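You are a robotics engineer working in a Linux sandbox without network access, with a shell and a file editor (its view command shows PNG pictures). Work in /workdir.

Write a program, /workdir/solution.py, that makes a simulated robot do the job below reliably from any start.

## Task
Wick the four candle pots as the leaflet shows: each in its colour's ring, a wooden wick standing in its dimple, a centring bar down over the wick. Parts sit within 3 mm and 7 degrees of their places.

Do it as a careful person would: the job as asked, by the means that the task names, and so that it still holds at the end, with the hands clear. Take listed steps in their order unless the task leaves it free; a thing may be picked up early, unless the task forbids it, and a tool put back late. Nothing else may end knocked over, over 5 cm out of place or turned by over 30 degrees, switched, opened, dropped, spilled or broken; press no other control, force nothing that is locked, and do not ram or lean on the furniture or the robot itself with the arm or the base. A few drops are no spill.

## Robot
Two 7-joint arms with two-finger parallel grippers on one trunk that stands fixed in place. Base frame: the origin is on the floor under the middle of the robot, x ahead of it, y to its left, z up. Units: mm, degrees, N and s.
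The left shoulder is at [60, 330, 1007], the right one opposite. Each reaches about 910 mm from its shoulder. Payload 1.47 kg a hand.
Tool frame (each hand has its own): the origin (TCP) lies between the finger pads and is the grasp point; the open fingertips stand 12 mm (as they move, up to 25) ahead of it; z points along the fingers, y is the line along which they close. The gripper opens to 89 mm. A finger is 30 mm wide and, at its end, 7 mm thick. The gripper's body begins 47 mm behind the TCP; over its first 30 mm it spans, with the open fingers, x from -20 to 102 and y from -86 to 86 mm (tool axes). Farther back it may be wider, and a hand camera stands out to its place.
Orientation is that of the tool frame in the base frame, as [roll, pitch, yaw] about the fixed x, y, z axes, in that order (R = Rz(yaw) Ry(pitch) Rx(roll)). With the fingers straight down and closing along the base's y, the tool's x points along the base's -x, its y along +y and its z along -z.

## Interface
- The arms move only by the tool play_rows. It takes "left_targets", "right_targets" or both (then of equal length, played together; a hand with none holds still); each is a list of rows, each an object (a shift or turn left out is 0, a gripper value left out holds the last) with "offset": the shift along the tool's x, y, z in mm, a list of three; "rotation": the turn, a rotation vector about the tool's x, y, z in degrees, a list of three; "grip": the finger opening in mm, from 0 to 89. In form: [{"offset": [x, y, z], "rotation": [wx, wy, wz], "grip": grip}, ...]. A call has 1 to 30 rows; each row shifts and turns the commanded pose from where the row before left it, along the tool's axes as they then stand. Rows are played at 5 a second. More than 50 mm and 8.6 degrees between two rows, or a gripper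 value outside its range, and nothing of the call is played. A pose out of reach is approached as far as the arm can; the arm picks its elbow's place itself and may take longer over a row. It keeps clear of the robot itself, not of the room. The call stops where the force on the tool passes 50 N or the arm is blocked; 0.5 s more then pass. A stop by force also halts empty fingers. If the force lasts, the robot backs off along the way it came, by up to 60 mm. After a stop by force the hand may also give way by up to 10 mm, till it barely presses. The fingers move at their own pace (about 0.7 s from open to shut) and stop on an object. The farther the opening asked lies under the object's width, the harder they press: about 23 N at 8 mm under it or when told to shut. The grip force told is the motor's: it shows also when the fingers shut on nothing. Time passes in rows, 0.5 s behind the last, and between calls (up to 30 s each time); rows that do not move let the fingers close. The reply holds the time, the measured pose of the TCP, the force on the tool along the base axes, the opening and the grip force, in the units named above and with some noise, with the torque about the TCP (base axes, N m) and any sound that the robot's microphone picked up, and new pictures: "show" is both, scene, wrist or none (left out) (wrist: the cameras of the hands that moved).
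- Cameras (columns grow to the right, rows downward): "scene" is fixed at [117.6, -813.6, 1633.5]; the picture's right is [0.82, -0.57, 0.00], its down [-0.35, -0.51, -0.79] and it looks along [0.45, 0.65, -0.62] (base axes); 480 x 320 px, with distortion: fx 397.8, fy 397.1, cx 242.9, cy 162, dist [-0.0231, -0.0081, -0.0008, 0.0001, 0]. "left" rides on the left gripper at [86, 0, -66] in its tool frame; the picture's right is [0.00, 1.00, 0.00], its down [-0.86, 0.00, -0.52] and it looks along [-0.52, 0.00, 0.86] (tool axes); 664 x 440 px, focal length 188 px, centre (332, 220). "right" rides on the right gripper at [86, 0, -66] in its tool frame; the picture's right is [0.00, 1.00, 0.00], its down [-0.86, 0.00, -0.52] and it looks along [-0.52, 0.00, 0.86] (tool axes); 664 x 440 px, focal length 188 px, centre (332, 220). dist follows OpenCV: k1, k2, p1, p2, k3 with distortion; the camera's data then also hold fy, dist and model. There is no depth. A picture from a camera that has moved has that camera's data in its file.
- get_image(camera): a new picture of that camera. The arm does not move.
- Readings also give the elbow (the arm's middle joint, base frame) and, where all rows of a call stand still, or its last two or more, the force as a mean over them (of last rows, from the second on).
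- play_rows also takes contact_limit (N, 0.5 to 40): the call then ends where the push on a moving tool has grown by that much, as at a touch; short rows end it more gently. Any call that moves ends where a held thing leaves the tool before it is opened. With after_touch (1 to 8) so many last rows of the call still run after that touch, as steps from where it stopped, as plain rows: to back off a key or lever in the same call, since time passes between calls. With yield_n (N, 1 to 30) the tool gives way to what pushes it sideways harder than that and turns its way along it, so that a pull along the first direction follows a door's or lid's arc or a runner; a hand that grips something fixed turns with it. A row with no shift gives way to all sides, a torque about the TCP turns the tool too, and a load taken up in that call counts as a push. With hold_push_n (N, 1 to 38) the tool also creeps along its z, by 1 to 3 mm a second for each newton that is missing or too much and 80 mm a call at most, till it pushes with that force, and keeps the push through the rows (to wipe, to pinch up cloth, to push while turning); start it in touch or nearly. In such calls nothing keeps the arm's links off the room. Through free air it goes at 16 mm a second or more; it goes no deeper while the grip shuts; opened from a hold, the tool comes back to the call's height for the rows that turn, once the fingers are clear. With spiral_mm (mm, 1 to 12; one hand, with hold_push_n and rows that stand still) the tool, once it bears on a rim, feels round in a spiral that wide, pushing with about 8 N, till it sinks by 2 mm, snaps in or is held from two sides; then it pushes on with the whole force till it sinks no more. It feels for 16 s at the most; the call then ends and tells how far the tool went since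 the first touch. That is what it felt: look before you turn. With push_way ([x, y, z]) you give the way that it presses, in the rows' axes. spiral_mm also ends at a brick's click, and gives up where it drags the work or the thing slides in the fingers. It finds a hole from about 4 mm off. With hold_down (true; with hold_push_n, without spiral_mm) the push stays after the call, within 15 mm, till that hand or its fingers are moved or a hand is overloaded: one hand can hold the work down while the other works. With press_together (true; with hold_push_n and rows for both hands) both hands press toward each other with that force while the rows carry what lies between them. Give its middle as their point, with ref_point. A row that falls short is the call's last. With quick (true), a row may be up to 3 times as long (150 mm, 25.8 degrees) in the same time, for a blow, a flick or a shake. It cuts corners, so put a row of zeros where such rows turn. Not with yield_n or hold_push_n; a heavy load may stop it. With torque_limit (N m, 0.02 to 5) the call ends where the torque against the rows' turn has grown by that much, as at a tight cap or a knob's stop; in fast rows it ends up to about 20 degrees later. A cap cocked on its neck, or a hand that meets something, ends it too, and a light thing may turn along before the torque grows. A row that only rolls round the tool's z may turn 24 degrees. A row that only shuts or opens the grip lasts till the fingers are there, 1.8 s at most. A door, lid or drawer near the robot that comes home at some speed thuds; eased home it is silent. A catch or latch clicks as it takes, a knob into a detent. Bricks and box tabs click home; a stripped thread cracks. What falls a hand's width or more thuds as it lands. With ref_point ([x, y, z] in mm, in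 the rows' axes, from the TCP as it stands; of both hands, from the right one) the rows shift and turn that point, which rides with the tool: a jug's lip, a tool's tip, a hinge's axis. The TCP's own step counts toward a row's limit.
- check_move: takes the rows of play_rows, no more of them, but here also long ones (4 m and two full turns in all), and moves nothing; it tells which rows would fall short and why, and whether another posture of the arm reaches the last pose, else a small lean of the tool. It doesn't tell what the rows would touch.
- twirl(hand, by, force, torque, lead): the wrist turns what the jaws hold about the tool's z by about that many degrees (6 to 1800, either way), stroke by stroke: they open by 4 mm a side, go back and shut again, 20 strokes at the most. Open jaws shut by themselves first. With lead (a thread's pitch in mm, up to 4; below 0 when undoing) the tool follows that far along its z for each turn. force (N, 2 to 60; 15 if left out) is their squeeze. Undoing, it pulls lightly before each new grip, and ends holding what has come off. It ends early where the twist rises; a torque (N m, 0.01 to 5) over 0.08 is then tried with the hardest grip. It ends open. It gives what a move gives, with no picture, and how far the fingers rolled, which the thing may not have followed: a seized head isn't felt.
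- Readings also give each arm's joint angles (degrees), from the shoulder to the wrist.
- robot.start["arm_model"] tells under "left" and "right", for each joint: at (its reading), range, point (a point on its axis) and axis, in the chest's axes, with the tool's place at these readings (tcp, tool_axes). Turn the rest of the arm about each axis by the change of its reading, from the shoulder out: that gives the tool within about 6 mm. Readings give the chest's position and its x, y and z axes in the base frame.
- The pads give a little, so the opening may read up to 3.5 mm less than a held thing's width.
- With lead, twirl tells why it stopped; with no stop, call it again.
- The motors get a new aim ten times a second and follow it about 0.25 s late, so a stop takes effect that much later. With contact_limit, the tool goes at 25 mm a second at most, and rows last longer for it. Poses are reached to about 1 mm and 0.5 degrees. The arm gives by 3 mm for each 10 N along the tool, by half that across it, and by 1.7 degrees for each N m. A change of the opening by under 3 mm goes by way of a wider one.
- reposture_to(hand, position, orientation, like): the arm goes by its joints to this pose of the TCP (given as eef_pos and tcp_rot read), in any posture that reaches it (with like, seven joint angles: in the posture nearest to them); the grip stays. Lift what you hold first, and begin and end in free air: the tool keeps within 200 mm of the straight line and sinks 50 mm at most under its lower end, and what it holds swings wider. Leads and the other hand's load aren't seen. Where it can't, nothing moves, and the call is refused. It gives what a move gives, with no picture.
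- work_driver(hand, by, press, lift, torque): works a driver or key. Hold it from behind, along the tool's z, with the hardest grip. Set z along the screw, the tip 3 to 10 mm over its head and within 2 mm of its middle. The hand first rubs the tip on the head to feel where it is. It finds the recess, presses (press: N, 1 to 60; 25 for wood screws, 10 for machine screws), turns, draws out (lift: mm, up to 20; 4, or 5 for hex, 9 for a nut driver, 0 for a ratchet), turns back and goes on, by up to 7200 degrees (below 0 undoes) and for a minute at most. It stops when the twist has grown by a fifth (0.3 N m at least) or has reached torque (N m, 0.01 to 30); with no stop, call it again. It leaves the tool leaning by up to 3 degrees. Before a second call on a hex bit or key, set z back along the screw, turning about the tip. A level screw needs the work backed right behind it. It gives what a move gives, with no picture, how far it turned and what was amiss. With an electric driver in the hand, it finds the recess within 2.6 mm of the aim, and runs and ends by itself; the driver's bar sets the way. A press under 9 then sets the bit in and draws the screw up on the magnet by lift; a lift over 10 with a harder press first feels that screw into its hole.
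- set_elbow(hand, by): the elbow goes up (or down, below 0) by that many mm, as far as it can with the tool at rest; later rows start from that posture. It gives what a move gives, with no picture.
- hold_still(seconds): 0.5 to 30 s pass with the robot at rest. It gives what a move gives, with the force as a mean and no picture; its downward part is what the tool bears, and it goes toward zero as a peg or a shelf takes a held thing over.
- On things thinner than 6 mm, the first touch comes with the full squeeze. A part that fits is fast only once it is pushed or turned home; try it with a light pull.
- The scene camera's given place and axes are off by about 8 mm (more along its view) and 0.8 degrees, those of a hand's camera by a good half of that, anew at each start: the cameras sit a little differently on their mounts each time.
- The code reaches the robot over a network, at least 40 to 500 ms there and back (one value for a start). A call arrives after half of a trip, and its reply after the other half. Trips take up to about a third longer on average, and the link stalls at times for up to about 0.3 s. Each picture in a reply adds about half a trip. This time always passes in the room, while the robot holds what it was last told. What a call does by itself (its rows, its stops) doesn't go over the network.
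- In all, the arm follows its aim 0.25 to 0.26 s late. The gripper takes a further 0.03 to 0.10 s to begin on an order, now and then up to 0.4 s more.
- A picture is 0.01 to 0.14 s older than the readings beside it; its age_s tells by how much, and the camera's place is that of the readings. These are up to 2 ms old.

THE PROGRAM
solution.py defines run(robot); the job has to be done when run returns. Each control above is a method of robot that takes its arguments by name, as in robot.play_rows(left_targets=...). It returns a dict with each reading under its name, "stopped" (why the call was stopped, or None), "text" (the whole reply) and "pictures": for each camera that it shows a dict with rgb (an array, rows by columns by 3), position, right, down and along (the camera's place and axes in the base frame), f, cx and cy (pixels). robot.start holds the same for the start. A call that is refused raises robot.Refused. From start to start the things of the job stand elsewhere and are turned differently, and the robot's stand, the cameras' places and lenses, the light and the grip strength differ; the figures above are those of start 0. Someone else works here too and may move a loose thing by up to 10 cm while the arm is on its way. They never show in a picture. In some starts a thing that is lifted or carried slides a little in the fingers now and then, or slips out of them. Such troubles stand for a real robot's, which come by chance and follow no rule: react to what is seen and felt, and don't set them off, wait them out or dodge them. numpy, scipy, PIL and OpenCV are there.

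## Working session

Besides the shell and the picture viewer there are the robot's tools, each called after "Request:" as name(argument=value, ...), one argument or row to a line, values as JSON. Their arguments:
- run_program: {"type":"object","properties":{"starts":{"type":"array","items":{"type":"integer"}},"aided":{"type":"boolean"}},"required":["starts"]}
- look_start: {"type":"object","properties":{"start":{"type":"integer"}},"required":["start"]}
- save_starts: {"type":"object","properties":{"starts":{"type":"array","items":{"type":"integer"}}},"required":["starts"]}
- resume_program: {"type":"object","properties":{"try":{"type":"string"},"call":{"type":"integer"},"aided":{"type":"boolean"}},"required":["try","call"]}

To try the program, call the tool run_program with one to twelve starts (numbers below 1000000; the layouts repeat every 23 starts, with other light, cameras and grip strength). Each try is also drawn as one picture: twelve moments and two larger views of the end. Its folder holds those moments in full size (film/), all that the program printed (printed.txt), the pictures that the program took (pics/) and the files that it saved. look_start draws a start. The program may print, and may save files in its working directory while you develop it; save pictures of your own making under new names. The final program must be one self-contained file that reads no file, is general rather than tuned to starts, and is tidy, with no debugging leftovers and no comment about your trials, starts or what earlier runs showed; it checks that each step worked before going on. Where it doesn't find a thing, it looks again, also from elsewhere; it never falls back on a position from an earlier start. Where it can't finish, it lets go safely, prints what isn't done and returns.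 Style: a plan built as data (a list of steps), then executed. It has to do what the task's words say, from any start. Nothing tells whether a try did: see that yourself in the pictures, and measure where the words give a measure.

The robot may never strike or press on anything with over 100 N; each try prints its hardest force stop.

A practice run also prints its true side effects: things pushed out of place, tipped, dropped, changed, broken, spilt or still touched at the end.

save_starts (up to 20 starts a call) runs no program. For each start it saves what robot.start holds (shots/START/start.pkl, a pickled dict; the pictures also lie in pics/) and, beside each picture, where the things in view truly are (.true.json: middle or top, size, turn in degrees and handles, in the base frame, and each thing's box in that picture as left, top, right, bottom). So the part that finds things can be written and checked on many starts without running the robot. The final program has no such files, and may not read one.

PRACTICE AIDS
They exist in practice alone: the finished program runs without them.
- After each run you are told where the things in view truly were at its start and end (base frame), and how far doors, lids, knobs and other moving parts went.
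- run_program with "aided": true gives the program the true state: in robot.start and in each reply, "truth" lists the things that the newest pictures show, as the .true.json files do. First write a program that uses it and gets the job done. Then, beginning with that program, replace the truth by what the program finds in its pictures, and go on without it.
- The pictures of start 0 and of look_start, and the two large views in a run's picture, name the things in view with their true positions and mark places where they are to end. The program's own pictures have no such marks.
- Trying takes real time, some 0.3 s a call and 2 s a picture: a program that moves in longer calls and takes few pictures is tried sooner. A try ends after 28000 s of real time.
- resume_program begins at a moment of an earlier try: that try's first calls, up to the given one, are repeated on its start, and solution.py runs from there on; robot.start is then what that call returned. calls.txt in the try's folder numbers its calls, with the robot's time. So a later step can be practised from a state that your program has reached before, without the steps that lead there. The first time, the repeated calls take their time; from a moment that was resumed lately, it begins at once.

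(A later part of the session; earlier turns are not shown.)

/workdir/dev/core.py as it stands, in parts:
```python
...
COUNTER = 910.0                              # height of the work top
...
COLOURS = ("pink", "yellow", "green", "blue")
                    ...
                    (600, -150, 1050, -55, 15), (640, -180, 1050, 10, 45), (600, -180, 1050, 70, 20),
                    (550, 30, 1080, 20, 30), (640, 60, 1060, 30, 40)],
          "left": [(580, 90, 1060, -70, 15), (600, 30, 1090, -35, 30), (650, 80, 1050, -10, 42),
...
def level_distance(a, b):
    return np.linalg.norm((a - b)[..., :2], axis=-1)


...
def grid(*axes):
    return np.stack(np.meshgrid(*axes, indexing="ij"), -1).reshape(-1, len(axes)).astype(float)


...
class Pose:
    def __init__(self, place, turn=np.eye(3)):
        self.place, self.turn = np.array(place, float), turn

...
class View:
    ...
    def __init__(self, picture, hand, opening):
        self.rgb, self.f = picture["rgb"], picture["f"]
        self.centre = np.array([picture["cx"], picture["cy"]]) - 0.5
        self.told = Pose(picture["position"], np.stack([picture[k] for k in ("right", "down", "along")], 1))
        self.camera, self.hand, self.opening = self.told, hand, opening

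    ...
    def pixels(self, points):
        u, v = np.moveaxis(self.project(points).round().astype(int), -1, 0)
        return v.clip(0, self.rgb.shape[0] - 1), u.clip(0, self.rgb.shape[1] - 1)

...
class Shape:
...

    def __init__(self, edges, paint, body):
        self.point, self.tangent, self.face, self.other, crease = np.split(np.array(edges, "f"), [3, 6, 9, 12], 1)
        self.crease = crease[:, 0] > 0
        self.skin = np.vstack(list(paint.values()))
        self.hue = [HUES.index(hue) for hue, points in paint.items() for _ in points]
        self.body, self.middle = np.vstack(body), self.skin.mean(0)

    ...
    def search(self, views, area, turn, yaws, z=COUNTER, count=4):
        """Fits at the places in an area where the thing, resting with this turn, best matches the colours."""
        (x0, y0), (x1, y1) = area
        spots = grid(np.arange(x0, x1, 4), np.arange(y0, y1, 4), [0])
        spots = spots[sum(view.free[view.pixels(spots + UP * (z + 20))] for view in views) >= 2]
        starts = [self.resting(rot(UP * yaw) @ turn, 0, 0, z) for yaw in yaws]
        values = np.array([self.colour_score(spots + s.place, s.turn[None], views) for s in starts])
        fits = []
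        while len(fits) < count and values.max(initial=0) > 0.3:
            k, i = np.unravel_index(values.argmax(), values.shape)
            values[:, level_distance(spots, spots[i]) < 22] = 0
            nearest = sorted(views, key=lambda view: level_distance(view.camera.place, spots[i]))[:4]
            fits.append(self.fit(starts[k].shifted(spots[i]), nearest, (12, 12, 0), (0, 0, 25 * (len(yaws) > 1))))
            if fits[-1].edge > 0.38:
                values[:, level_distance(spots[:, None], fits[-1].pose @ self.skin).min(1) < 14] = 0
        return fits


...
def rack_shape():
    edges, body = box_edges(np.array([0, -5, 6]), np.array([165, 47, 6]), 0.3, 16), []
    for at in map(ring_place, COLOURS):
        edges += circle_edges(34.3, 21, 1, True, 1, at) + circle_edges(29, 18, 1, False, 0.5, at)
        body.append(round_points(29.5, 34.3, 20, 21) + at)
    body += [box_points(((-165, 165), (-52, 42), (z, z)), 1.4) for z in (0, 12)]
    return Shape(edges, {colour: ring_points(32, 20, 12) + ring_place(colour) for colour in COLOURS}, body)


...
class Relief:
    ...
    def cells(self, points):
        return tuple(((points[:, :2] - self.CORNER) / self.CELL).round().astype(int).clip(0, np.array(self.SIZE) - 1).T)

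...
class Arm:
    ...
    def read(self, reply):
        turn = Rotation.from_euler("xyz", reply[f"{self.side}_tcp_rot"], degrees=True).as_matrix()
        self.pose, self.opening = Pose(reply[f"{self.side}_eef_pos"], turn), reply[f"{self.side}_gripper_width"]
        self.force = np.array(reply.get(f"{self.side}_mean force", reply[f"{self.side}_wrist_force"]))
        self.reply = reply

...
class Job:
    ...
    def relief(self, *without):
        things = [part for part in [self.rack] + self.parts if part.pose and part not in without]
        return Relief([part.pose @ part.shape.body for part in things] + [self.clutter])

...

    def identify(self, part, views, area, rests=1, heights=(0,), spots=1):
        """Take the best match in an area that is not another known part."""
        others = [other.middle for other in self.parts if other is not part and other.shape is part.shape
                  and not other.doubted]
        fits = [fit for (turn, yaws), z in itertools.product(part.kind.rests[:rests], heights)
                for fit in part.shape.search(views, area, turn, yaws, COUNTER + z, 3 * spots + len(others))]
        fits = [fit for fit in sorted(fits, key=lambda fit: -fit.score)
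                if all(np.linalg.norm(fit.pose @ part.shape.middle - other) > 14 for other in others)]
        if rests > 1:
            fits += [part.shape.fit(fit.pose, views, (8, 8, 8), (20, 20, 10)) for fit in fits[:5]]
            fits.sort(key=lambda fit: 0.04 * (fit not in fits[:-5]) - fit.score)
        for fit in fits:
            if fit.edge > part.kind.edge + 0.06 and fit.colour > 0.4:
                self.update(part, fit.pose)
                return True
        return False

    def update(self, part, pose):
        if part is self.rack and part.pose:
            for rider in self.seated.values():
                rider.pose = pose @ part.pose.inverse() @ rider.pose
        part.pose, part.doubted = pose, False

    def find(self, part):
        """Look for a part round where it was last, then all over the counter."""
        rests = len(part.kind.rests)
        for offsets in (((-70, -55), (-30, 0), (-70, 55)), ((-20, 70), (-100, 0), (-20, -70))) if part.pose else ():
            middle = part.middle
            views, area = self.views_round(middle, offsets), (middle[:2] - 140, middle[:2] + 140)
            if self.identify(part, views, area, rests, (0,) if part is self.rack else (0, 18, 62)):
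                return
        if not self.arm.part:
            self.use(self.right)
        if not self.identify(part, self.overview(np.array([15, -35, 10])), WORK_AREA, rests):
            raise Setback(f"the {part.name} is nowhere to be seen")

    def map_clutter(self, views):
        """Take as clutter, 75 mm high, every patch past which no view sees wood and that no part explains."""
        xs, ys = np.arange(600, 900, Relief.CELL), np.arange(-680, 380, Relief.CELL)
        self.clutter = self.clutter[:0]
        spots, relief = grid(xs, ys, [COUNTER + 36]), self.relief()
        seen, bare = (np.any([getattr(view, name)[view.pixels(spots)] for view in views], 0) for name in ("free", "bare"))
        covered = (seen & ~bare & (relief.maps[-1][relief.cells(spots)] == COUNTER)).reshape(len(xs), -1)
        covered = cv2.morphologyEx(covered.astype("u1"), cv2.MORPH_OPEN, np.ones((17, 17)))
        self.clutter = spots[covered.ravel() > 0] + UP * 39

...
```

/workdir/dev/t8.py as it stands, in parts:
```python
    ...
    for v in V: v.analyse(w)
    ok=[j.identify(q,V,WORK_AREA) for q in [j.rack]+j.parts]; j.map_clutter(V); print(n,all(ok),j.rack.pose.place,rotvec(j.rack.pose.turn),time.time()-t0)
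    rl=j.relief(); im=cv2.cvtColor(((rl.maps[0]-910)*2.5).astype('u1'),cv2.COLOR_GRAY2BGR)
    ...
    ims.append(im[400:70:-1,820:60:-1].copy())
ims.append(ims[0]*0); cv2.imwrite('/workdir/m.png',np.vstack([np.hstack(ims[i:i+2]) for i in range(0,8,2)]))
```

View /workdir/m.png

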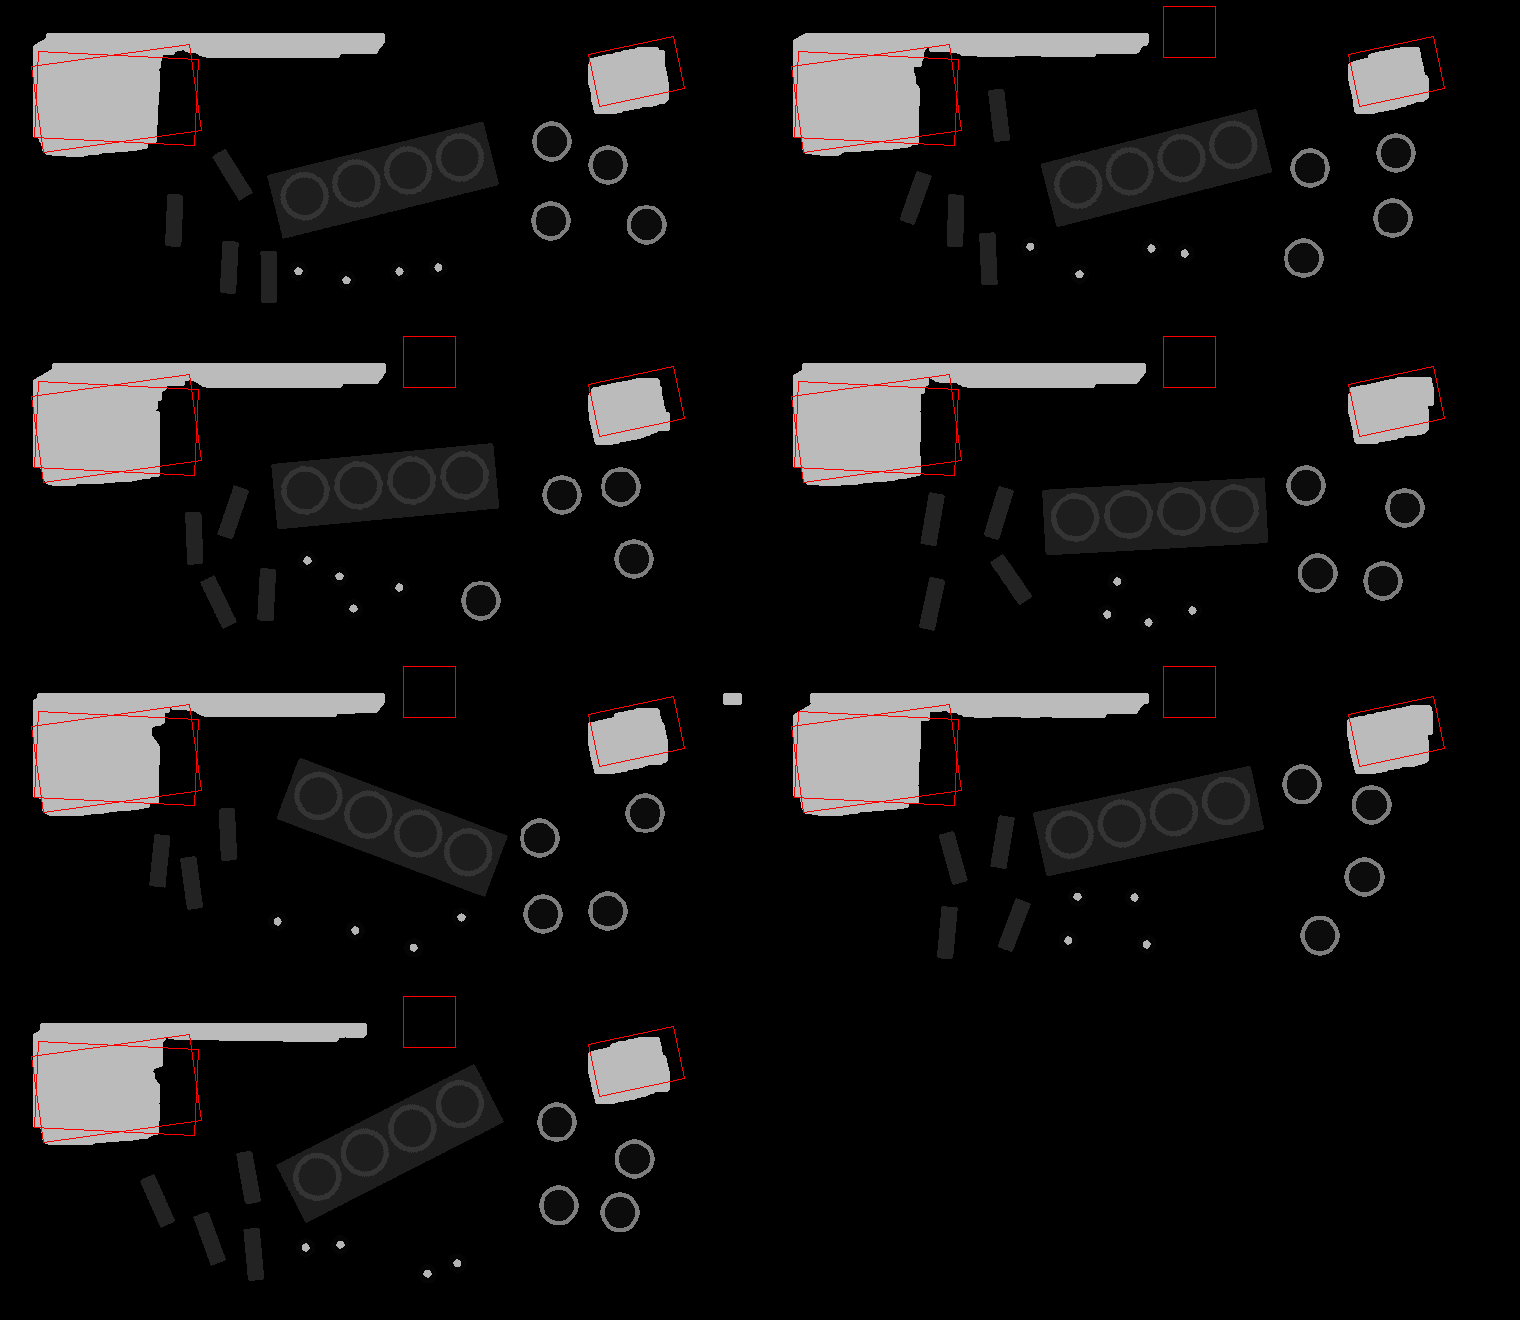

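```bash
cd /workdir/dev && python - <<'E'
s=open('core.py').read()
def rep(a,b,n=1):
    global s
    assert s.count(a)>=1,a
    s=s.replace(a,b)
rep('''        seen, bare = (np.any([getattr(view, name)[view.pixels(spots)] for view in views], 0) for name in ("free", "bare"))
        covered = (seen & ~bare & (relief.maps[-1][relief.cells(spots)] == COUNTER)).reshape(len(xs), -1)
        covered = cv2.morphologyEx(covered.astype("u1"), cv2.MORPH_OPEN, np.ones((17, 17)))
''','''        away = np.array([level_distance(spots, view.camera.place) + 1000 * (1 - view.free[view.pixels(spots)])
                         for view in views])
        steep = away < away.min(0) + 80
        bare = np.any(steep & [view.bare[view.pixels(spots)] for view in views], 0)
        covered = (away.min(0) < 1000) & ~bare & (relief.maps[-1][relief.cells(spots)] == COUNTER)
        covered = cv2.morphologyEx(covered.reshape(len(xs), -1).astype("u1"), cv2.MORPH_OPEN, np.ones((21, 21)))
''')
rep("(640, 60, 1060, 30, 40)]","(640, 60, 1060, 30, 40), (720, 90, 1050, 25, 42)]")
rep("def __init__(self, edges, paint, body):","def __init__(self, edges, paint, body, pitch=4):")
rep("self.body, self.middle = np.vstack(body), self.skin.mean(0)","self.body, self.middle, self.pitch = np.vstack(body), self.skin.mean(0), pitch")
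rep("grid(np.arange(x0, x1, 4), np.arange(y0, y1, 4), [0])","grid(np.arange(x0, x1, self.pitch), np.arange(y0, y1, self.pitch), [0])")
rep("for colour in COLOURS}, body)","for colour in COLOURS}, body, 8)")
a=s.index("    def identify(self"); b=s.index("    def update(self")
s=s[:a]+'''    def identify(self, part, views, area, rests=1, heights=(0,), count=12):
        """Give the part, and its like that are not yet found, the best matches that no known part explains."""
        shape, like = part.shape, [other for other in self.parts if other is not part and other.shape is part.shape]
        fits = [fit for (turn, yaws), z in itertools.product(part.kind.rests[:rests], heights)
                for fit in shape.search(views, area, turn, yaws, COUNTER + z, count)]

        def unexplained():
            known = [other.middle for other in like + [part] if not other.doubted]
            return sorted((fit for fit in fits if all(np.linalg.norm(fit.pose @ shape.middle - k) > 14 for k in known)),
                          key=lambda fit: -fit.score)

        if rests > 1:
            askew = [shape.fit(fit.pose, views, (8, 8, 8), (20, 20, 10)) for fit in unexplained()[:5]]
            fits += [fit._replace(edge=fit.edge - 0.04) for fit in askew]
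        for wanted in [part] + [other for other in like if not other.pose]:
            for fit in unexplained():
                if fit.edge > part.kind.edge + 0.06 and fit.colour > 0.4:
                    self.update(wanted, fit.pose)
                    break
        return not part.doubted

'''+s[b:]
rep("(0,) if part is self.rack else (0, 18, 62)):","(0,) if part is self.rack else (0, 18, 62), 5):")
rep('''        rests = len(part.kind.rests)
''','''        rests, part.doubted = len(part.kind.rests), True
''')
open('core.py','w').write(s)
s=open('t8.py').read()
rep("for q in [j.rack]+j.parts]","for q in [j.rack]+j.parts if q.doubted]")
rep("cv2.imwrite('/workdir/m.png',np.vstack([np.hstack(ims[i:i+2]) for i in range(0,8,2)]))","cv2.imwrite('/workdir/m.png',cv2.resize(np.vstack([np.hstack(ims[i:i+2]) for i in range(0,8,2)]),None,fx=.6,fy=.6,interpolation=cv2.INTER_AREA))")
open('t8.py','w').write(s)
E
python t8.py
```

```text
0 True [ 685. -143.  910.] [  0.   0. -76.] 25.67273259162903
12 True [ 704. -163.  910.] [  0.   0. -76.] 28.592966318130493
15 True [ 721. -147.  910.] [  0.   0. -85.] 24.02086353302002
2 True [ 676. -162.  910.] [  0.   0. -87.] 21.674670934677124
21 True [ 705. -159.  910.] [  -0.   -0. -111.] 22.704063177108765
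5 True [ 714. -151.  910.] [  0.   0. -78.] 23.58405900001526
7 True [ 725. -152.  910.] [  0.   0. -63.] 23.644256114959717
```

View /workdir/m.png

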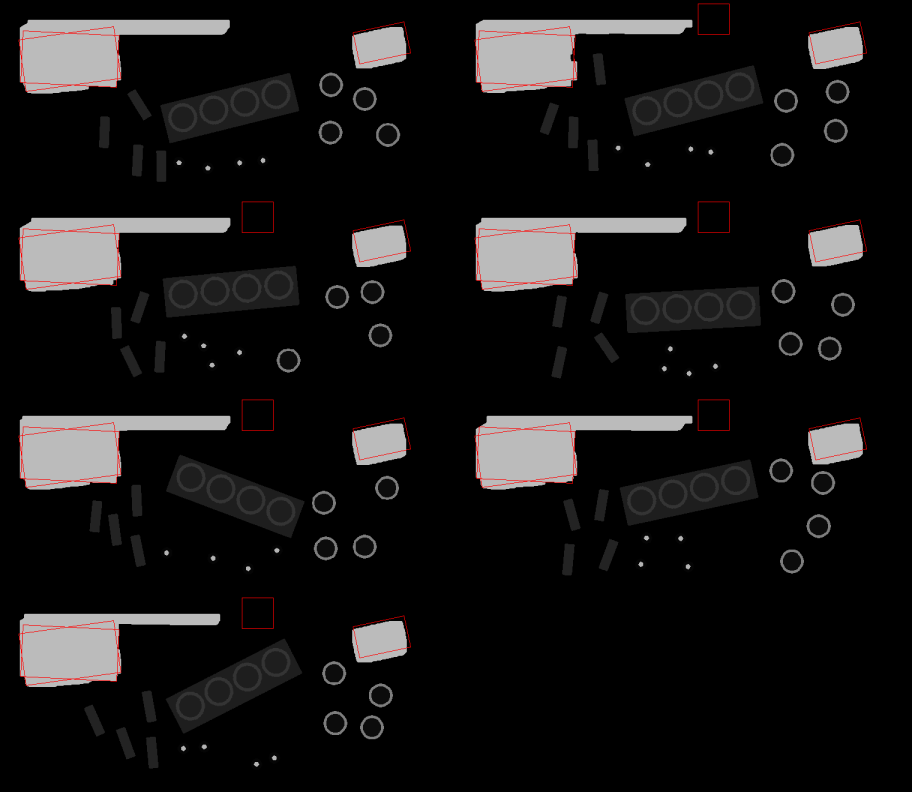

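```bash
cd /workdir && cat mk.sh && wc -l dev/core.py dev/tail.py && sed -n 1,520p dev/core.py
```

```text
#!/bin/bash
cd /workdir; if [ "$1" = final ]; then cp dev/core.py solution.py; else cat dev/core.py dev/tail.py $2 > solution.py; fi; python -m py_compile solution.py
 1037 dev/core.py
   52 dev/tail.py
 1089 total
"""Wick four candle pots: each pot into its ring, a wick into its dimple, a centring bar over the wick.

The hand camera is calibrated on the grain of the counter, and the parts are found by fitting their
edges and colours to its pictures. Every step is measured before and after, and redone if need be.
Units are mm, degrees and N, in the robot's base frame.
"""
import itertools
from collections import namedtuple
from functools import lru_cache

import cv2
import numpy as np
from scipy.optimize import least_squares
from scipy.spatial.transform import Rotation

X, Y, UP = np.eye(3)
COUNTER = 910.0                              # height of the work top
WORK_AREA = (450, -680), (880, 330)          # corners of the part of it that is searched
TRAVEL_HEIGHT = 1045.0                       # the empty fingers clear all parts with the TCP this high
REACH = 642.0                                # longest usable way from shoulder to wrist
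COLOURS = ("pink", "yellow", "green", "blue")
HUES = COLOURS + ("wick", "bar")
RING_PITCH = 80.0
LET_GO = 8                                   # the fingers open by this much to let go
ATTEMPTS = 8                                 # handlings allowed for one step

PLAN = [("survey",),
        *[("seat", kind, colour) for kind in ("pot", "wick", "bar") for colour in COLOURS],
        ("inspect",)]

# Hand poses are given as (x, y, z, heading, lean).
SURVEY = {"right": [(540, -470, 1100, 0, 30), (660, -420, 1080, -30, 35), (540, -200, 1090, 0, 30),
                    (600, -150, 1050, -55, 15), (640, -180, 1050, 10, 45), (600, -180, 1050, 70, 20),
                    (550, 30, 1080, 20, 30), (640, 60, 1060, 30, 40), (720, 90, 1050, 25, 42)],
          "left": [(580, 90, 1060, -70, 15), (600, 30, 1090, -35, 30), (650, 80, 1050, -10, 42),
                   (600, 110, 1060, 20, 20)]}
WAY_OUT = {"right": [(450, -380, 1150, 0, 20)],
           "left": [(500, 60, 1170, -90, 0), (420, 100, 1250, -180, 0), (520, 170, 1470, -180, -60)]}


class Setback(Exception):
    """Something is not as expected; looking and trying again may mend it."""


# ---------------------------------------------------------------------------------------- geometry

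def rot(vector):
    return Rotation.from_rotvec(np.radians(vector)).as_matrix()


def rotvec(matrix):
    return np.degrees(Rotation.from_matrix(matrix).as_rotvec())


def unit(heading):
    return np.array([np.cos(np.radians(heading)), np.sin(np.radians(heading)), 0.0])


def normed(vector):
    return vector / np.linalg.norm(vector)


def angle(a, b):
    return np.degrees(np.arccos(np.clip(a @ b, -1, 1)))


def level_distance(a, b):
    return np.linalg.norm((a - b)[..., :2], axis=-1)


def frame(z, y):
    """Axes with the given z, and y as near as can be to the given one."""
    y = normed(y - (y @ z) * z)
    return np.stack([np.cross(y, z), y, z], 1)


def ramp(x, low, high):
    return np.clip((x - low) / (high - low), 0, 1)


def grid(*axes):
    return np.stack(np.meshgrid(*axes, indexing="ij"), -1).reshape(-1, len(axes)).astype(float)


def box_points(box, pitch):
    return grid(*[np.linspace(a, b, int(np.ceil(abs(b - a) / pitch)) + 1) for a, b in box])


def ring_points(radius, z, count):
    return np.array([unit(360 * k / count) * radius + UP * z for k in range(count)])


def round_points(inner, outer, z0, z1):
    points = box_points([(-outer, outer), (-outer, outer), (z0, z1)], 1.4)
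    radius = np.hypot(points[:, 0], points[:, 1])
    return points[(radius >= inner) & (radius <= outer + 0.3)]


class Pose:
    def __init__(self, place, turn=np.eye(3)):
        self.place, self.turn = np.array(place, float), turn

    def __matmul__(self, other):
        if isinstance(other, Pose):
            return Pose(self @ other.place, self.turn @ other.turn)
        return self.place + other @ self.turn.T

    def inverse(self):
        return Pose(-self.place @ self.turn, self.turn.T)

    def shifted(self, shift):
        return Pose(self.place + shift, self.turn)

    def at_height(self, z):
        return self.shifted(UP * (z - self.place[2]))

    def turned(self, vector, about):
        return Pose(about + rot(vector) @ (self.place - about), rot(vector) @ self.turn)

    @property
    def tilt(self):
        return angle(self.turn[:, 2], UP)


def hand_pose(x, y, z, heading, lean):
    """Fingers down, then leaning towards the heading, with the camera on that side."""
    return Pose([x, y, z], frame(-UP, unit(heading - 90)) @ rot(Y * lean))


def fingertip(opening):
    return np.interp(opening, [0, 8, 20, 40, 60, 75, 89], [24.6, 25.1, 25.4, 24.2, 21.3, 17.3, 12.2])


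def finger_boxes(opening):
    t, h = fingertip(opening), opening / 2
    links = [(15, h, h + 7, t - 42, t), (10, h + 7, h + 13, t - 42, t - 16), (16, h, h + 17, t - 56, t - 41),
             (14, h + 17, h + 31, t - 68, t - 56), (10, h + 31, h + 45, t - 80, t - 66)]
    return [((-x, x), (side * y0, side * y1), (z0, z1)) for x, y0, y1, z0, z1 in links for side in (1, -1)]


@lru_cache
def hand_points(opening):
    palm, socket, camera = ((-20, 20), (-52, 52), (-54, -47)), ((-60, -35), (-20, 20), (-100, -93)), \
        ((70, 102), (-16, 16), (-72, -58))
    return np.vstack([box_points(box, 6) for box in finger_boxes(opening) + [palm, socket, camera]])


# ------------------------------------------------------------------------------------------ seeing

class View:
    """A hand camera's picture with its geometry, colour classes and edges."""

    def __init__(self, picture, hand, opening):
        self.rgb, self.f = picture["rgb"], picture["f"]
        self.centre = np.array([picture["cx"], picture["cy"]]) - 0.5
        self.told = Pose(picture["position"], np.stack([picture[k] for k in ("right", "down", "along")], 1))
        self.camera, self.hand, self.opening = self.told, hand, opening

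    def mount(self, error):
        self.camera = self.told @ Pose(error[:3], rot(error[3:]))

    def project(self, points):
        d = (points - self.camera.place) @ self.camera.turn
        return d[..., :2] / np.maximum(d[..., 2:], 1) * self.f + self.centre

    def pixels(self, points):
        u, v = np.moveaxis(self.project(points).round().astype(int), -1, 0)
        return v.clip(0, self.rgb.shape[0] - 1), u.clip(0, self.rgb.shape[1] - 1)

    def on_counter(self, pixels):
        rays = np.c_[(pixels - self.centre) / self.f, np.ones(len(pixels))] @ self.camera.turn.T
        return self.camera.place + rays * (COUNTER - self.camera.place[2]) / rays[:, 2:]

    def chroma(self):
        light = np.log(cv2.GaussianBlur(self.rgb.astype("f"), (0, 0), 0.7) + 8)
        return light[..., :2] - light[..., 1:]

    def usual_chroma(self):
        return np.median(self.chroma()[:240].reshape(-1, 2), 0)

    def unhidden(self):
        """Where the gripper does not cover the picture."""
        free = np.zeros(self.rgb.shape[:2], "u1")
        free[3:345, 3:-3] = 1
        for box in finger_boxes(self.opening):
            outline = self.project(self.hand @ grid(*box))
            cv2.fillConvexPoly(free, cv2.convexHull(outline.round().astype("i")), 0)
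        return cv2.erode(free, np.ones((5, 5))).astype("f")

    def analyse(self, wood):
        """Class the colours against the counter's wood, and map edges as doubled-angle vectors."""
        red, yellow = np.moveaxis(self.chroma() - wood, -1, 0)
        around = cv2.medianBlur((ramp(yellow, -0.03, 0.055) * 255).astype("u1"), 81) / 3000 - 0.03
        self.free = self.unhidden()
        self.hues = self.free * np.stack([
            ramp(red, 0.06, 0.16) * ramp(-yellow, 0, 0.06),
            ramp(yellow, 0.2, 0.34) * ramp(0.4 * yellow - red, -0.03, 0.03) * ramp(red, -0.16, -0.08),
            ramp(-red, 0.08, 0.16) * ramp(yellow, 0, 0.1),
            ramp(-yellow, 0.2, 0.3) * ramp(-red, 0.08, 0.14),
            ramp(red, 0.07, 0.16) * ramp(yellow, 0.02, 0.1) * ramp(red - 0.4 * yellow, 0, 0.06),
            ramp(yellow - around, 0.02, 0.07) * ramp(yellow, 0.3, 0.22) * ramp(abs(red - yellow / 4), 0.08, 0.04),
        ]).astype("f")
        self.bare = cv2.blur(self.free * (abs(red - yellow / 4) < 0.05) * (abs(yellow - 0.06) < 0.09), (5, 5)) > 0.8
        image = cv2.GaussianBlur(self.rgb.astype("f"), (0, 0), 0.8)
        level = cv2.GaussianBlur(image.mean(-1), (0, 0), 4) + 25
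        channels = image @ np.array([[0.33, 1.5, 0], [0.33, -1.5, 2], [0.33, 0, -2]], "f")
        gx, gy = (cv2.Scharr(channels, -1, *d, scale=1 / 32) / level[..., None] for d in ((1, 0), (0, 1)))
        doubled = np.stack([(gx * gx - gy * gy).sum(-1), 2 * (gx * gy).sum(-1)], -1)
        strength = np.sqrt(np.linalg.norm(doubled, axis=-1)) + 1e-6
        ridge = (strength / cv2.dilate(strength, np.ones((3, 3)))) ** 2 * strength / (strength + 0.03)
        self.edges = np.dstack([doubled * (ridge * self.free / strength ** 2)[..., None], self.free]).astype("f")
        self.soft_edges = cv2.GaussianBlur(self.edges, (0, 0), 1.5)


def mount_error(views):
    """How the camera truly sits on the hand: the shift and turn that make the views agree on the wood grain."""
    sift, features, pairs = cv2.SIFT_create(3000, contrastThreshold=0.004), [], []
    for view in views:
        xs, ys = np.arange(500, 860, 0.7), np.arange(-300, 300, 0.7) + view.camera.place[1]
        counter = grid(xs, ys, [COUNTER]).reshape(len(xs), len(ys), 3)
        pixels = view.project(counter).astype("f")
        flat = cv2.remap(cv2.cvtColor(view.rgb, cv2.COLOR_RGB2GRAY), pixels, None, cv2.INTER_CUBIC)
        wood = view.unhidden() * (np.linalg.norm(view.chroma() - view.usual_chroma(), axis=-1) < 0.07)
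        usable = cv2.erode((cv2.remap(wood, pixels, None, cv2.INTER_LINEAR) > 0.5).astype("u1"), np.ones((15, 15)))
        keys, looks = sift.detectAndCompute(cv2.GaussianBlur(flat, (0, 0), 1.3), usable)
        if len(keys) > 1:
            features.append((view, counter[0, 0] + 0.7 * np.array([[k.pt[1], k.pt[0], 0] for k in keys]), looks))
    for (a, at_a, looks_a), (b, at_b, looks_b) in itertools.combinations(features, 2):
        found = [(m.queryIdx, m.trainIdx) for m, second in cv2.BFMatcher().knnMatch(looks_a, looks_b, k=2)
                 if m.distance < 0.75 * second.distance and level_distance(at_a[m.queryIdx], at_b[m.trainIdx]) < 30]
        if found:
            i, j = np.transpose(found)
            pairs.append((a, a.project(at_a[i]), b, b.project(at_b[j])))
    if len(pairs) < 3:
        raise Setback("the views share too little to calibrate the camera")

    def mismatch(error):
        for view in views:
            view.mount(error)
        return np.concatenate([(a.on_counter(pa) - b.on_counter(pb))[:, :2].ravel() for a, pa, b, pb in pairs])

    error = np.zeros(6)
    for scale in (3, 1, 0.4):
        error = least_squares(mismatch, error, loss="cauchy", f_scale=scale).x
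    if np.count_nonzero(abs(mismatch(error)) < 1) < 120:
        raise Setback("the camera's calibration does not settle")
    return error


def circle_edges(radius, z, face, wall, weight=1.0, at=0.0):
    """Edge samples, each a row of: point, weighted tangent, the two faces' normals, and whether it is a crease."""
    count = int(np.clip(1.5 * radius, 12, 36))
    return [[*(out * radius + UP * z + at), *np.cross(UP, out) * weight * 2 * np.pi * radius / count,
             *UP * face, *(out if wall else UP * face), 1] for out in ring_points(1, 0, count)]


def line_edges(start, end, face, other, crease, weight, pitch):
    count = int(np.ceil(np.linalg.norm(end - start) / pitch))
    return [[*(start + (end - start) * (k + 0.5) / count), *(end - start) * weight / count, *face, *other, crease]
            for k in range(count)]


def tube_edges(radius, z0, z1, weight, facets):
    half = 180 / facets
    return [row for a in np.arange(facets) * 2 * half
            for row in line_edges(unit(a) * radius + UP * z0, unit(a) * radius + UP * z1,
                                  unit(a - half), unit(a + half), 0, weight, 9)]


def box_edges(middle, half, weight, pitch):
    rows = []
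    for (along, p, q), (i, j) in itertools.product(((X, Y, UP), (Y, X, UP), (UP, X, Y)), grid([-1, 1], [-1, 1])):
        corner = middle + (i * p + j * q) * half
        faint = 0.4 if j * q[2] < 0 else 1
        rows += line_edges(corner - along * half, corner + along * half, i * p, j * q, 1, weight * faint, pitch)
    return rows


class Fit(namedtuple("Fit", "pose edge colour")):
    @property
    def score(self):
        return self.edge + 0.25 * self.colour


class Shape:
    """A thing's edges, coloured points and solid points in its own frame, to be matched with views."""

    def __init__(self, edges, paint, body, pitch=4):
        self.point, self.tangent, self.face, self.other, crease = np.split(np.array(edges, "f"), [3, 6, 9, 12], 1)
        self.crease = crease[:, 0] > 0
        self.skin = np.vstack(list(paint.values()))
        self.hue = [HUES.index(hue) for hue, points in paint.items() for _ in points]
        self.body, self.middle, self.pitch = np.vstack(body), self.skin.mean(0), pitch

    def colour_score(self, places, turns, views):
        points = places[:, None] + self.skin @ turns.transpose(0, 2, 1)
        seen, total = 0, 0
        for view in views:
            row, column = view.pixels(points)
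            total = total + view.hues[self.hue, row, column].sum(1)
            seen = seen + view.free[row, column].sum(1)
        return total / np.maximum(seen, 0.5 * len(self.hue))

    def edge_score(self, places, turns, views, soft=False):
        seen, total = 0, 0
        for view in views:
            turn = (view.camera.turn.T @ turns).astype("f")
            shift = ((places - view.camera.place) @ view.camera.turn).astype("f")
            eye = -np.einsum("ni,nij->nj", shift, turn)
            front, back = (eye @ n.T > (n * self.point).sum(1) for n in (self.face, self.other))
            shown = np.where(self.crease, front | back, front ^ back)
            use = shown.any(0)
            x, y, z = np.moveaxis(turn @ self.point[use].T + shift[..., None], 1, 0)
            tx, ty, tz = np.moveaxis(turn @ self.tangent[use].T, 1, 0)
            z = np.maximum(z, 1)
            x, y = x / z, y / z
            dx, dy = tx - x * tz, ty - y * tz
            length = np.hypot(dx, dy) + 1e-6
            u, v = (x * view.f + view.centre[0]).astype("f"), (y * view.f + view.centre[1]).astype("f")
            found = cv2.remap(view.soft_edges if soft else view.edges, u, v, cv2.INTER_LINEAR)
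            weight = shown[:, use] * view.f / z
            aligned = found[..., 0] * (dy * dy - dx * dx) - 2 * found[..., 1] * dx * dy
            total = total + (weight * aligned / length).sum(1)
            seen = seen + (weight * length * found[..., 2]).sum(1)
        return total / (seen + 15)

    def fit(self, pose, views, shift, spin=(0, 0, 0), axes=np.eye(3), pivot=None, stiffness=0.0):
        """The best match within +-shift and +-spin (about the pivot) of a pose, along the given axes."""
        span, random = np.r_[shift, spin].astype(float), np.random.default_rng(0)
        pivot = self.middle if pivot is None else pivot

        def poses(steps):
            turns = rot(steps[:, 3:] @ axes.T) @ pose.turn
            return pose @ pivot + steps[:, :3] @ axes.T - turns @ pivot, turns

        count = int(np.clip(6 * np.prod(np.maximum(span / [1.5, 1.5, 1.5, 4, 4, 4], 1)), 200, 4000))
        steps = np.vstack([np.zeros(6), random.uniform(-1, 1, (count, 6)) * span])
        scatter = np.minimum(span, [2.5, 2.5, 2.5, 5, 5, 5]) * 0.6
        for stage in range(11):
            places, turns = poses(steps)
            value = (self.edge_score(places, turns, views, stage < 2) + 0.25 * self.colour_score(places, turns, views)
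                     - stiffness * ((steps / np.maximum(span, 1e-9)) ** 2).sum(1))
            best = steps[np.argsort(-value)[:12 if stage < 4 else 6]]
            noise = random.normal(size=(25 * (1 + np.count_nonzero(span) // 2), len(best), 6))
            steps = np.vstack([best, (best + noise * scatter * 0.72 ** stage).reshape(-1, 6).clip(-span, span)])
        places, turns = poses(best[:1])
        return Fit(Pose(places[0], turns[0]), self.edge_score(places, turns, views)[0],
                   self.colour_score(places, turns, views)[0])

    def resting(self, turn, x, y, z=COUNTER):
        """The pose with this turn whose middle is over (x, y) and whose lowest point is at z."""
        return Pose([x, y, z - (self.body @ turn[2]).min()] - turn @ self.middle * [1, 1, 0], turn)

    def search(self, views, area, turn, yaws, z=COUNTER, count=4):
        """Fits at the places in an area where the thing, resting with this turn, best matches the colours."""
        (x0, y0), (x1, y1) = area
        spots = grid(np.arange(x0, x1, self.pitch), np.arange(y0, y1, self.pitch), [0])
        spots = spots[sum(view.free[view.pixels(spots + UP * (z + 20))] for view in views) >= 2]
        starts = [self.resting(rot(UP * yaw) @ turn, 0, 0, z) for yaw in yaws]
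        values = np.array([self.colour_score(spots + s.place, s.turn[None], views) for s in starts])
        fits = []
        while len(fits) < count and values.max(initial=0) > 0.3:
            k, i = np.unravel_index(values.argmax(), values.shape)
            values[:, level_distance(spots, spots[i]) < 22] = 0
            nearest = sorted(views, key=lambda view: level_distance(view.camera.place, spots[i]))[:4]
            fits.append(self.fit(starts[k].shifted(spots[i]), nearest, (12, 12, 0), (0, 0, 25 * (len(yaws) > 1))))
            if fits[-1].edge > 0.38:
                values[:, level_distance(spots[:, None], fits[-1].pose @ self.skin).min(1) < 14] = 0
        return fits


# ------------------------------------------------------------------------------------------- parts

def pot_shape(colour):
    edges = (circle_edges(27.8, 49.7, 1, True) + circle_edges(24.5, 49.7, 1, False)
             + circle_edges(27.3, 1, -1, True, 0.3) + tube_edges(27.9, 10, 49, 0.5, 24))
    skin = np.vstack([ring_points(25, 48, 12), ring_points(22, 14, 12)])
    return Shape(edges, {colour: skin}, [round_points(24.5, 27.8, 0, 50), round_points(0, 27.8, 0, 5)])


def wick_shape():
    edges = (circle_edges(12, 1, 1, True) + circle_edges(4.2, 71, 1, True, 2) + circle_edges(2.5, 72, 1, False, 2)
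             + tube_edges(4.25, 10, 70, 1, 12))
    return Shape(edges, {"wick": grid([0], [0], range(14, 66, 5))},
                 [round_points(0, 12, 0, 2), round_points(0, 4.2, 0, 72)])


def bar_shape():
    edges = box_edges(UP * 9.5, np.array([37, 10, 4.5]), 1, 6) + circle_edges(5.2, 14, 1, False, 2)
    edges += circle_edges(5.2, 9, -1, False) + circle_edges(9, 5, -1, False, 0.5)
    boxes = [((-37, 37), (-10, 10), (5, 14)), ((-24, -11), (-10, 10), (0, 5)), ((11, 24), (-10, 10), (0, 5))]
    return Shape(edges, {"bar": grid([-33, -25, -17, -10, 10, 17, 25, 33], [-6, 6], [11])},
                 [box_points(box, 1.4) for box in boxes])


def ring_place(colour):
    return X * RING_PITCH * (COLOURS.index(colour) - 1.5)


def rack_shape():
    edges, body = box_edges(np.array([0, -5, 6]), np.array([165, 47, 6]), 0.3, 16), []
    for at in map(ring_place, COLOURS):
        edges += circle_edges(34.3, 21, 1, True, 1, at) + circle_edges(29, 18, 1, False, 0.5, at)
        body.append(round_points(29.5, 34.3, 20, 21) + at)
    body += [box_points(((-165, 165), (-52, 42), (z, z)), 1.4) for z in (0, 12)]
    return Shape(edges, {colour: ring_points(32, 20, 12) + ring_place(colour) for colour in COLOURS}, body, 8)


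# height: of the part; seat: of its base over the counter when seated; hover: lift that clears its seat;
# slack: how high over its seat it may be let go; lean: the hand's preferred lean; edge: least edge score that
# counts as seen; rests: the turns in which it lies still, each with the yaws that look different.
Kind = namedtuple("Kind", "name height seat hover slack lean edge rests")
ALL_WAYS, HALF_WAYS = range(0, 360, 15), range(0, 180, 15)
KINDS = {
    "rack": Kind("rack", 21, 0, 0, 0, 0, 0.3, [(np.eye(3), range(0, 360, 10))]),
    "pot": Kind("pot", 50, 12, 17, 7.5, 25, 0.36, [(np.eye(3), [0]), (rot(-Y * 90), ALL_WAYS), (rot(Y * 180), [0])]),
    "wick": Kind("wick", 72, 17, 54, 9, 15, 0.24, [(np.eye(3), [0]), (rot(-Y * 96.3), ALL_WAYS)]),
    "bar": Kind("bar", 14, 57, 37, 7.5, 25, 0.33,
                [(np.eye(3), HALF_WAYS), (rot(-Y * 90) @ rot(UP * 90), ALL_WAYS), (rot(X * 180), HALF_WAYS)]),
}


class Part:
    def __init__(self, kind, shape, colour=None):
        self.kind, self.shape, self.colour = KINDS[kind], shape, colour
        self.name = f"{colour} {kind}" if colour else kind
        self.pose = None                     # where it was last seen
        self.doubted = True                  # it has to be looked for before it is handled

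    @property
    def top(self):
        return self.pose @ (UP * self.kind.height)

    @property
    def middle(self):
        return self.pose @ self.shape.middle

    def grips(self):
        """Ways to take the part as it lies: (hand pose, width between the fingers)."""
        pose, axis = self.pose, self.pose.turn[:, 2]
        if self.kind.name == "bar":
            pinch, pad = pose @ (UP * 9.5), (0, 0)
            ways = [(side * pose.turn[:, i], width) for i, width in enumerate((74, 20)) for side in (1, -1)
                    if abs(pose.turn[2, i]) < 0.5]
        else:
            width, height, pad = {"pot": (56, 25 + 11 * axis[2], (0, 12)),
                                  "wick": (8, 40 + 20 * ramp(axis[2], 0, 0.6), (4, 5))}[self.kind.name]
            pinch = pose @ (UP * height)
            ways = [(frame(axis, way)[:, 1], width) for way in ring_points(1, 0, 36) if abs(way @ axis) < 0.13]
        floor = (pose @ self.shape.body)[:, 2].min() + 2.6
        for (closing, width), lean in itertools.product(ways, range(-40, 56, 5)):
            turn = frame(normed(closing * closing[2] - UP), closing) @ rot(Y * lean)
            tip, corners = fingertip(width), grid([-15, 15], [0], [fingertip(width)]) @ turn[2]
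            tcp = pinch - turn @ [pad[0], 0, tip - pad[1]]
            if self.kind.name == "bar" or tcp[2] + corners.min() < floor:
                tcp = pinch - turn @ [-15 * np.clip(lean / 35, -1, 1), 0, tip]
                tcp[2] = floor - corners.min()
            yield Pose(tcp, turn), width

    def held_by(self, hand):
        """Its pose in a hand whose closing fingers have centred and squared it."""
        held = hand.inverse() @ self.pose
        if self.kind.name == "bar":
            axis = held.turn[:, abs(held.turn[1]).argmax()]
            square = Y * np.sign(axis[1])
        else:
            axis = held.turn[:, 2]
            square = normed(axis * [1, 0, 1])
        held = held.turned(np.degrees(np.cross(axis, square)), held @ self.shape.middle)
        return held.shifted(-Y * held.place[1])


# ---------------------------------------------------------------------------------------- planning

class Relief:
    """Height map of the things on the counter, widened by several margins."""
    MARGINS, CELL, CORNER, SIZE = (1.5, 3, 4.5, 7.5, 15), 1.5, np.array([350, -800]), (440, 860)

    def __init__(self, bodies):
        heights = np.full(self.SIZE, COUNTER, "f")
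        for points in bodies:
            np.maximum.at(heights, self.cells(points), points[:, 2])
        self.maps = [cv2.dilate(heights, cv2.getStructuringElement(cv2.MORPH_ELLIPSE, (round(2 * m / self.CELL) + 1,) * 2))
                     for m in self.MARGINS]

    def cells(self, points):
        return tuple(((points[:, :2] - self.CORNER) / self.CELL).round().astype(int).clip(0, np.array(self.SIZE) - 1).T)

    def margin(self, points):
        """Sideways room round these points and all the way up from them."""
        cells = self.cells(points)
        return max([m for m, heights in zip(self.MARGINS, self.maps) if (points[:, 2] > heights[cells] + 1).all()] + [0])

    def lift(self, points):
        """How far these points must rise to pass over everything with the widest margin."""
        return (self.maps[-1][self.cells(points)] - points[:, 2]).max()


# A place to set a part down: where its base goes, the ways its axis may point, the ways the fingers may close.
Site = namedtuple("Site", "place axes closings seat")
# The hand hovers at entry, comes straight down and ends at pose.
Release = namedtuple("Release", "merit site entry pose")
Grip = namedtuple("Grip", "merit arm pose width")


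def open_for(width):
    return min(width + (15 if width > 40 else 18), 89)


def merit(arm, hand, opening, relief, headroom):
    """How well a hand pose suits, or -inf where it is out of reach or cramped."""
    stretch, heading = arm.stretch(hand.shifted(UP * headroom)), arm.heading(hand.turn) * arm.sign
    if stretch > REACH or not -135 < heading < 150 or hand.turn[2, 2] > -0.5:
        return -np.inf
    margin = relief.margin(hand @ hand_points(opening))
    return min(margin, 7.5) - 0.1 * max(stretch - 625, 0) - 0.015 * abs(heading - 10) if margin else -np.inf


def best_release(arm, part, held, width, site, relief):
    """The best way to set down at a site a part that lies so in the hand, or None."""
```

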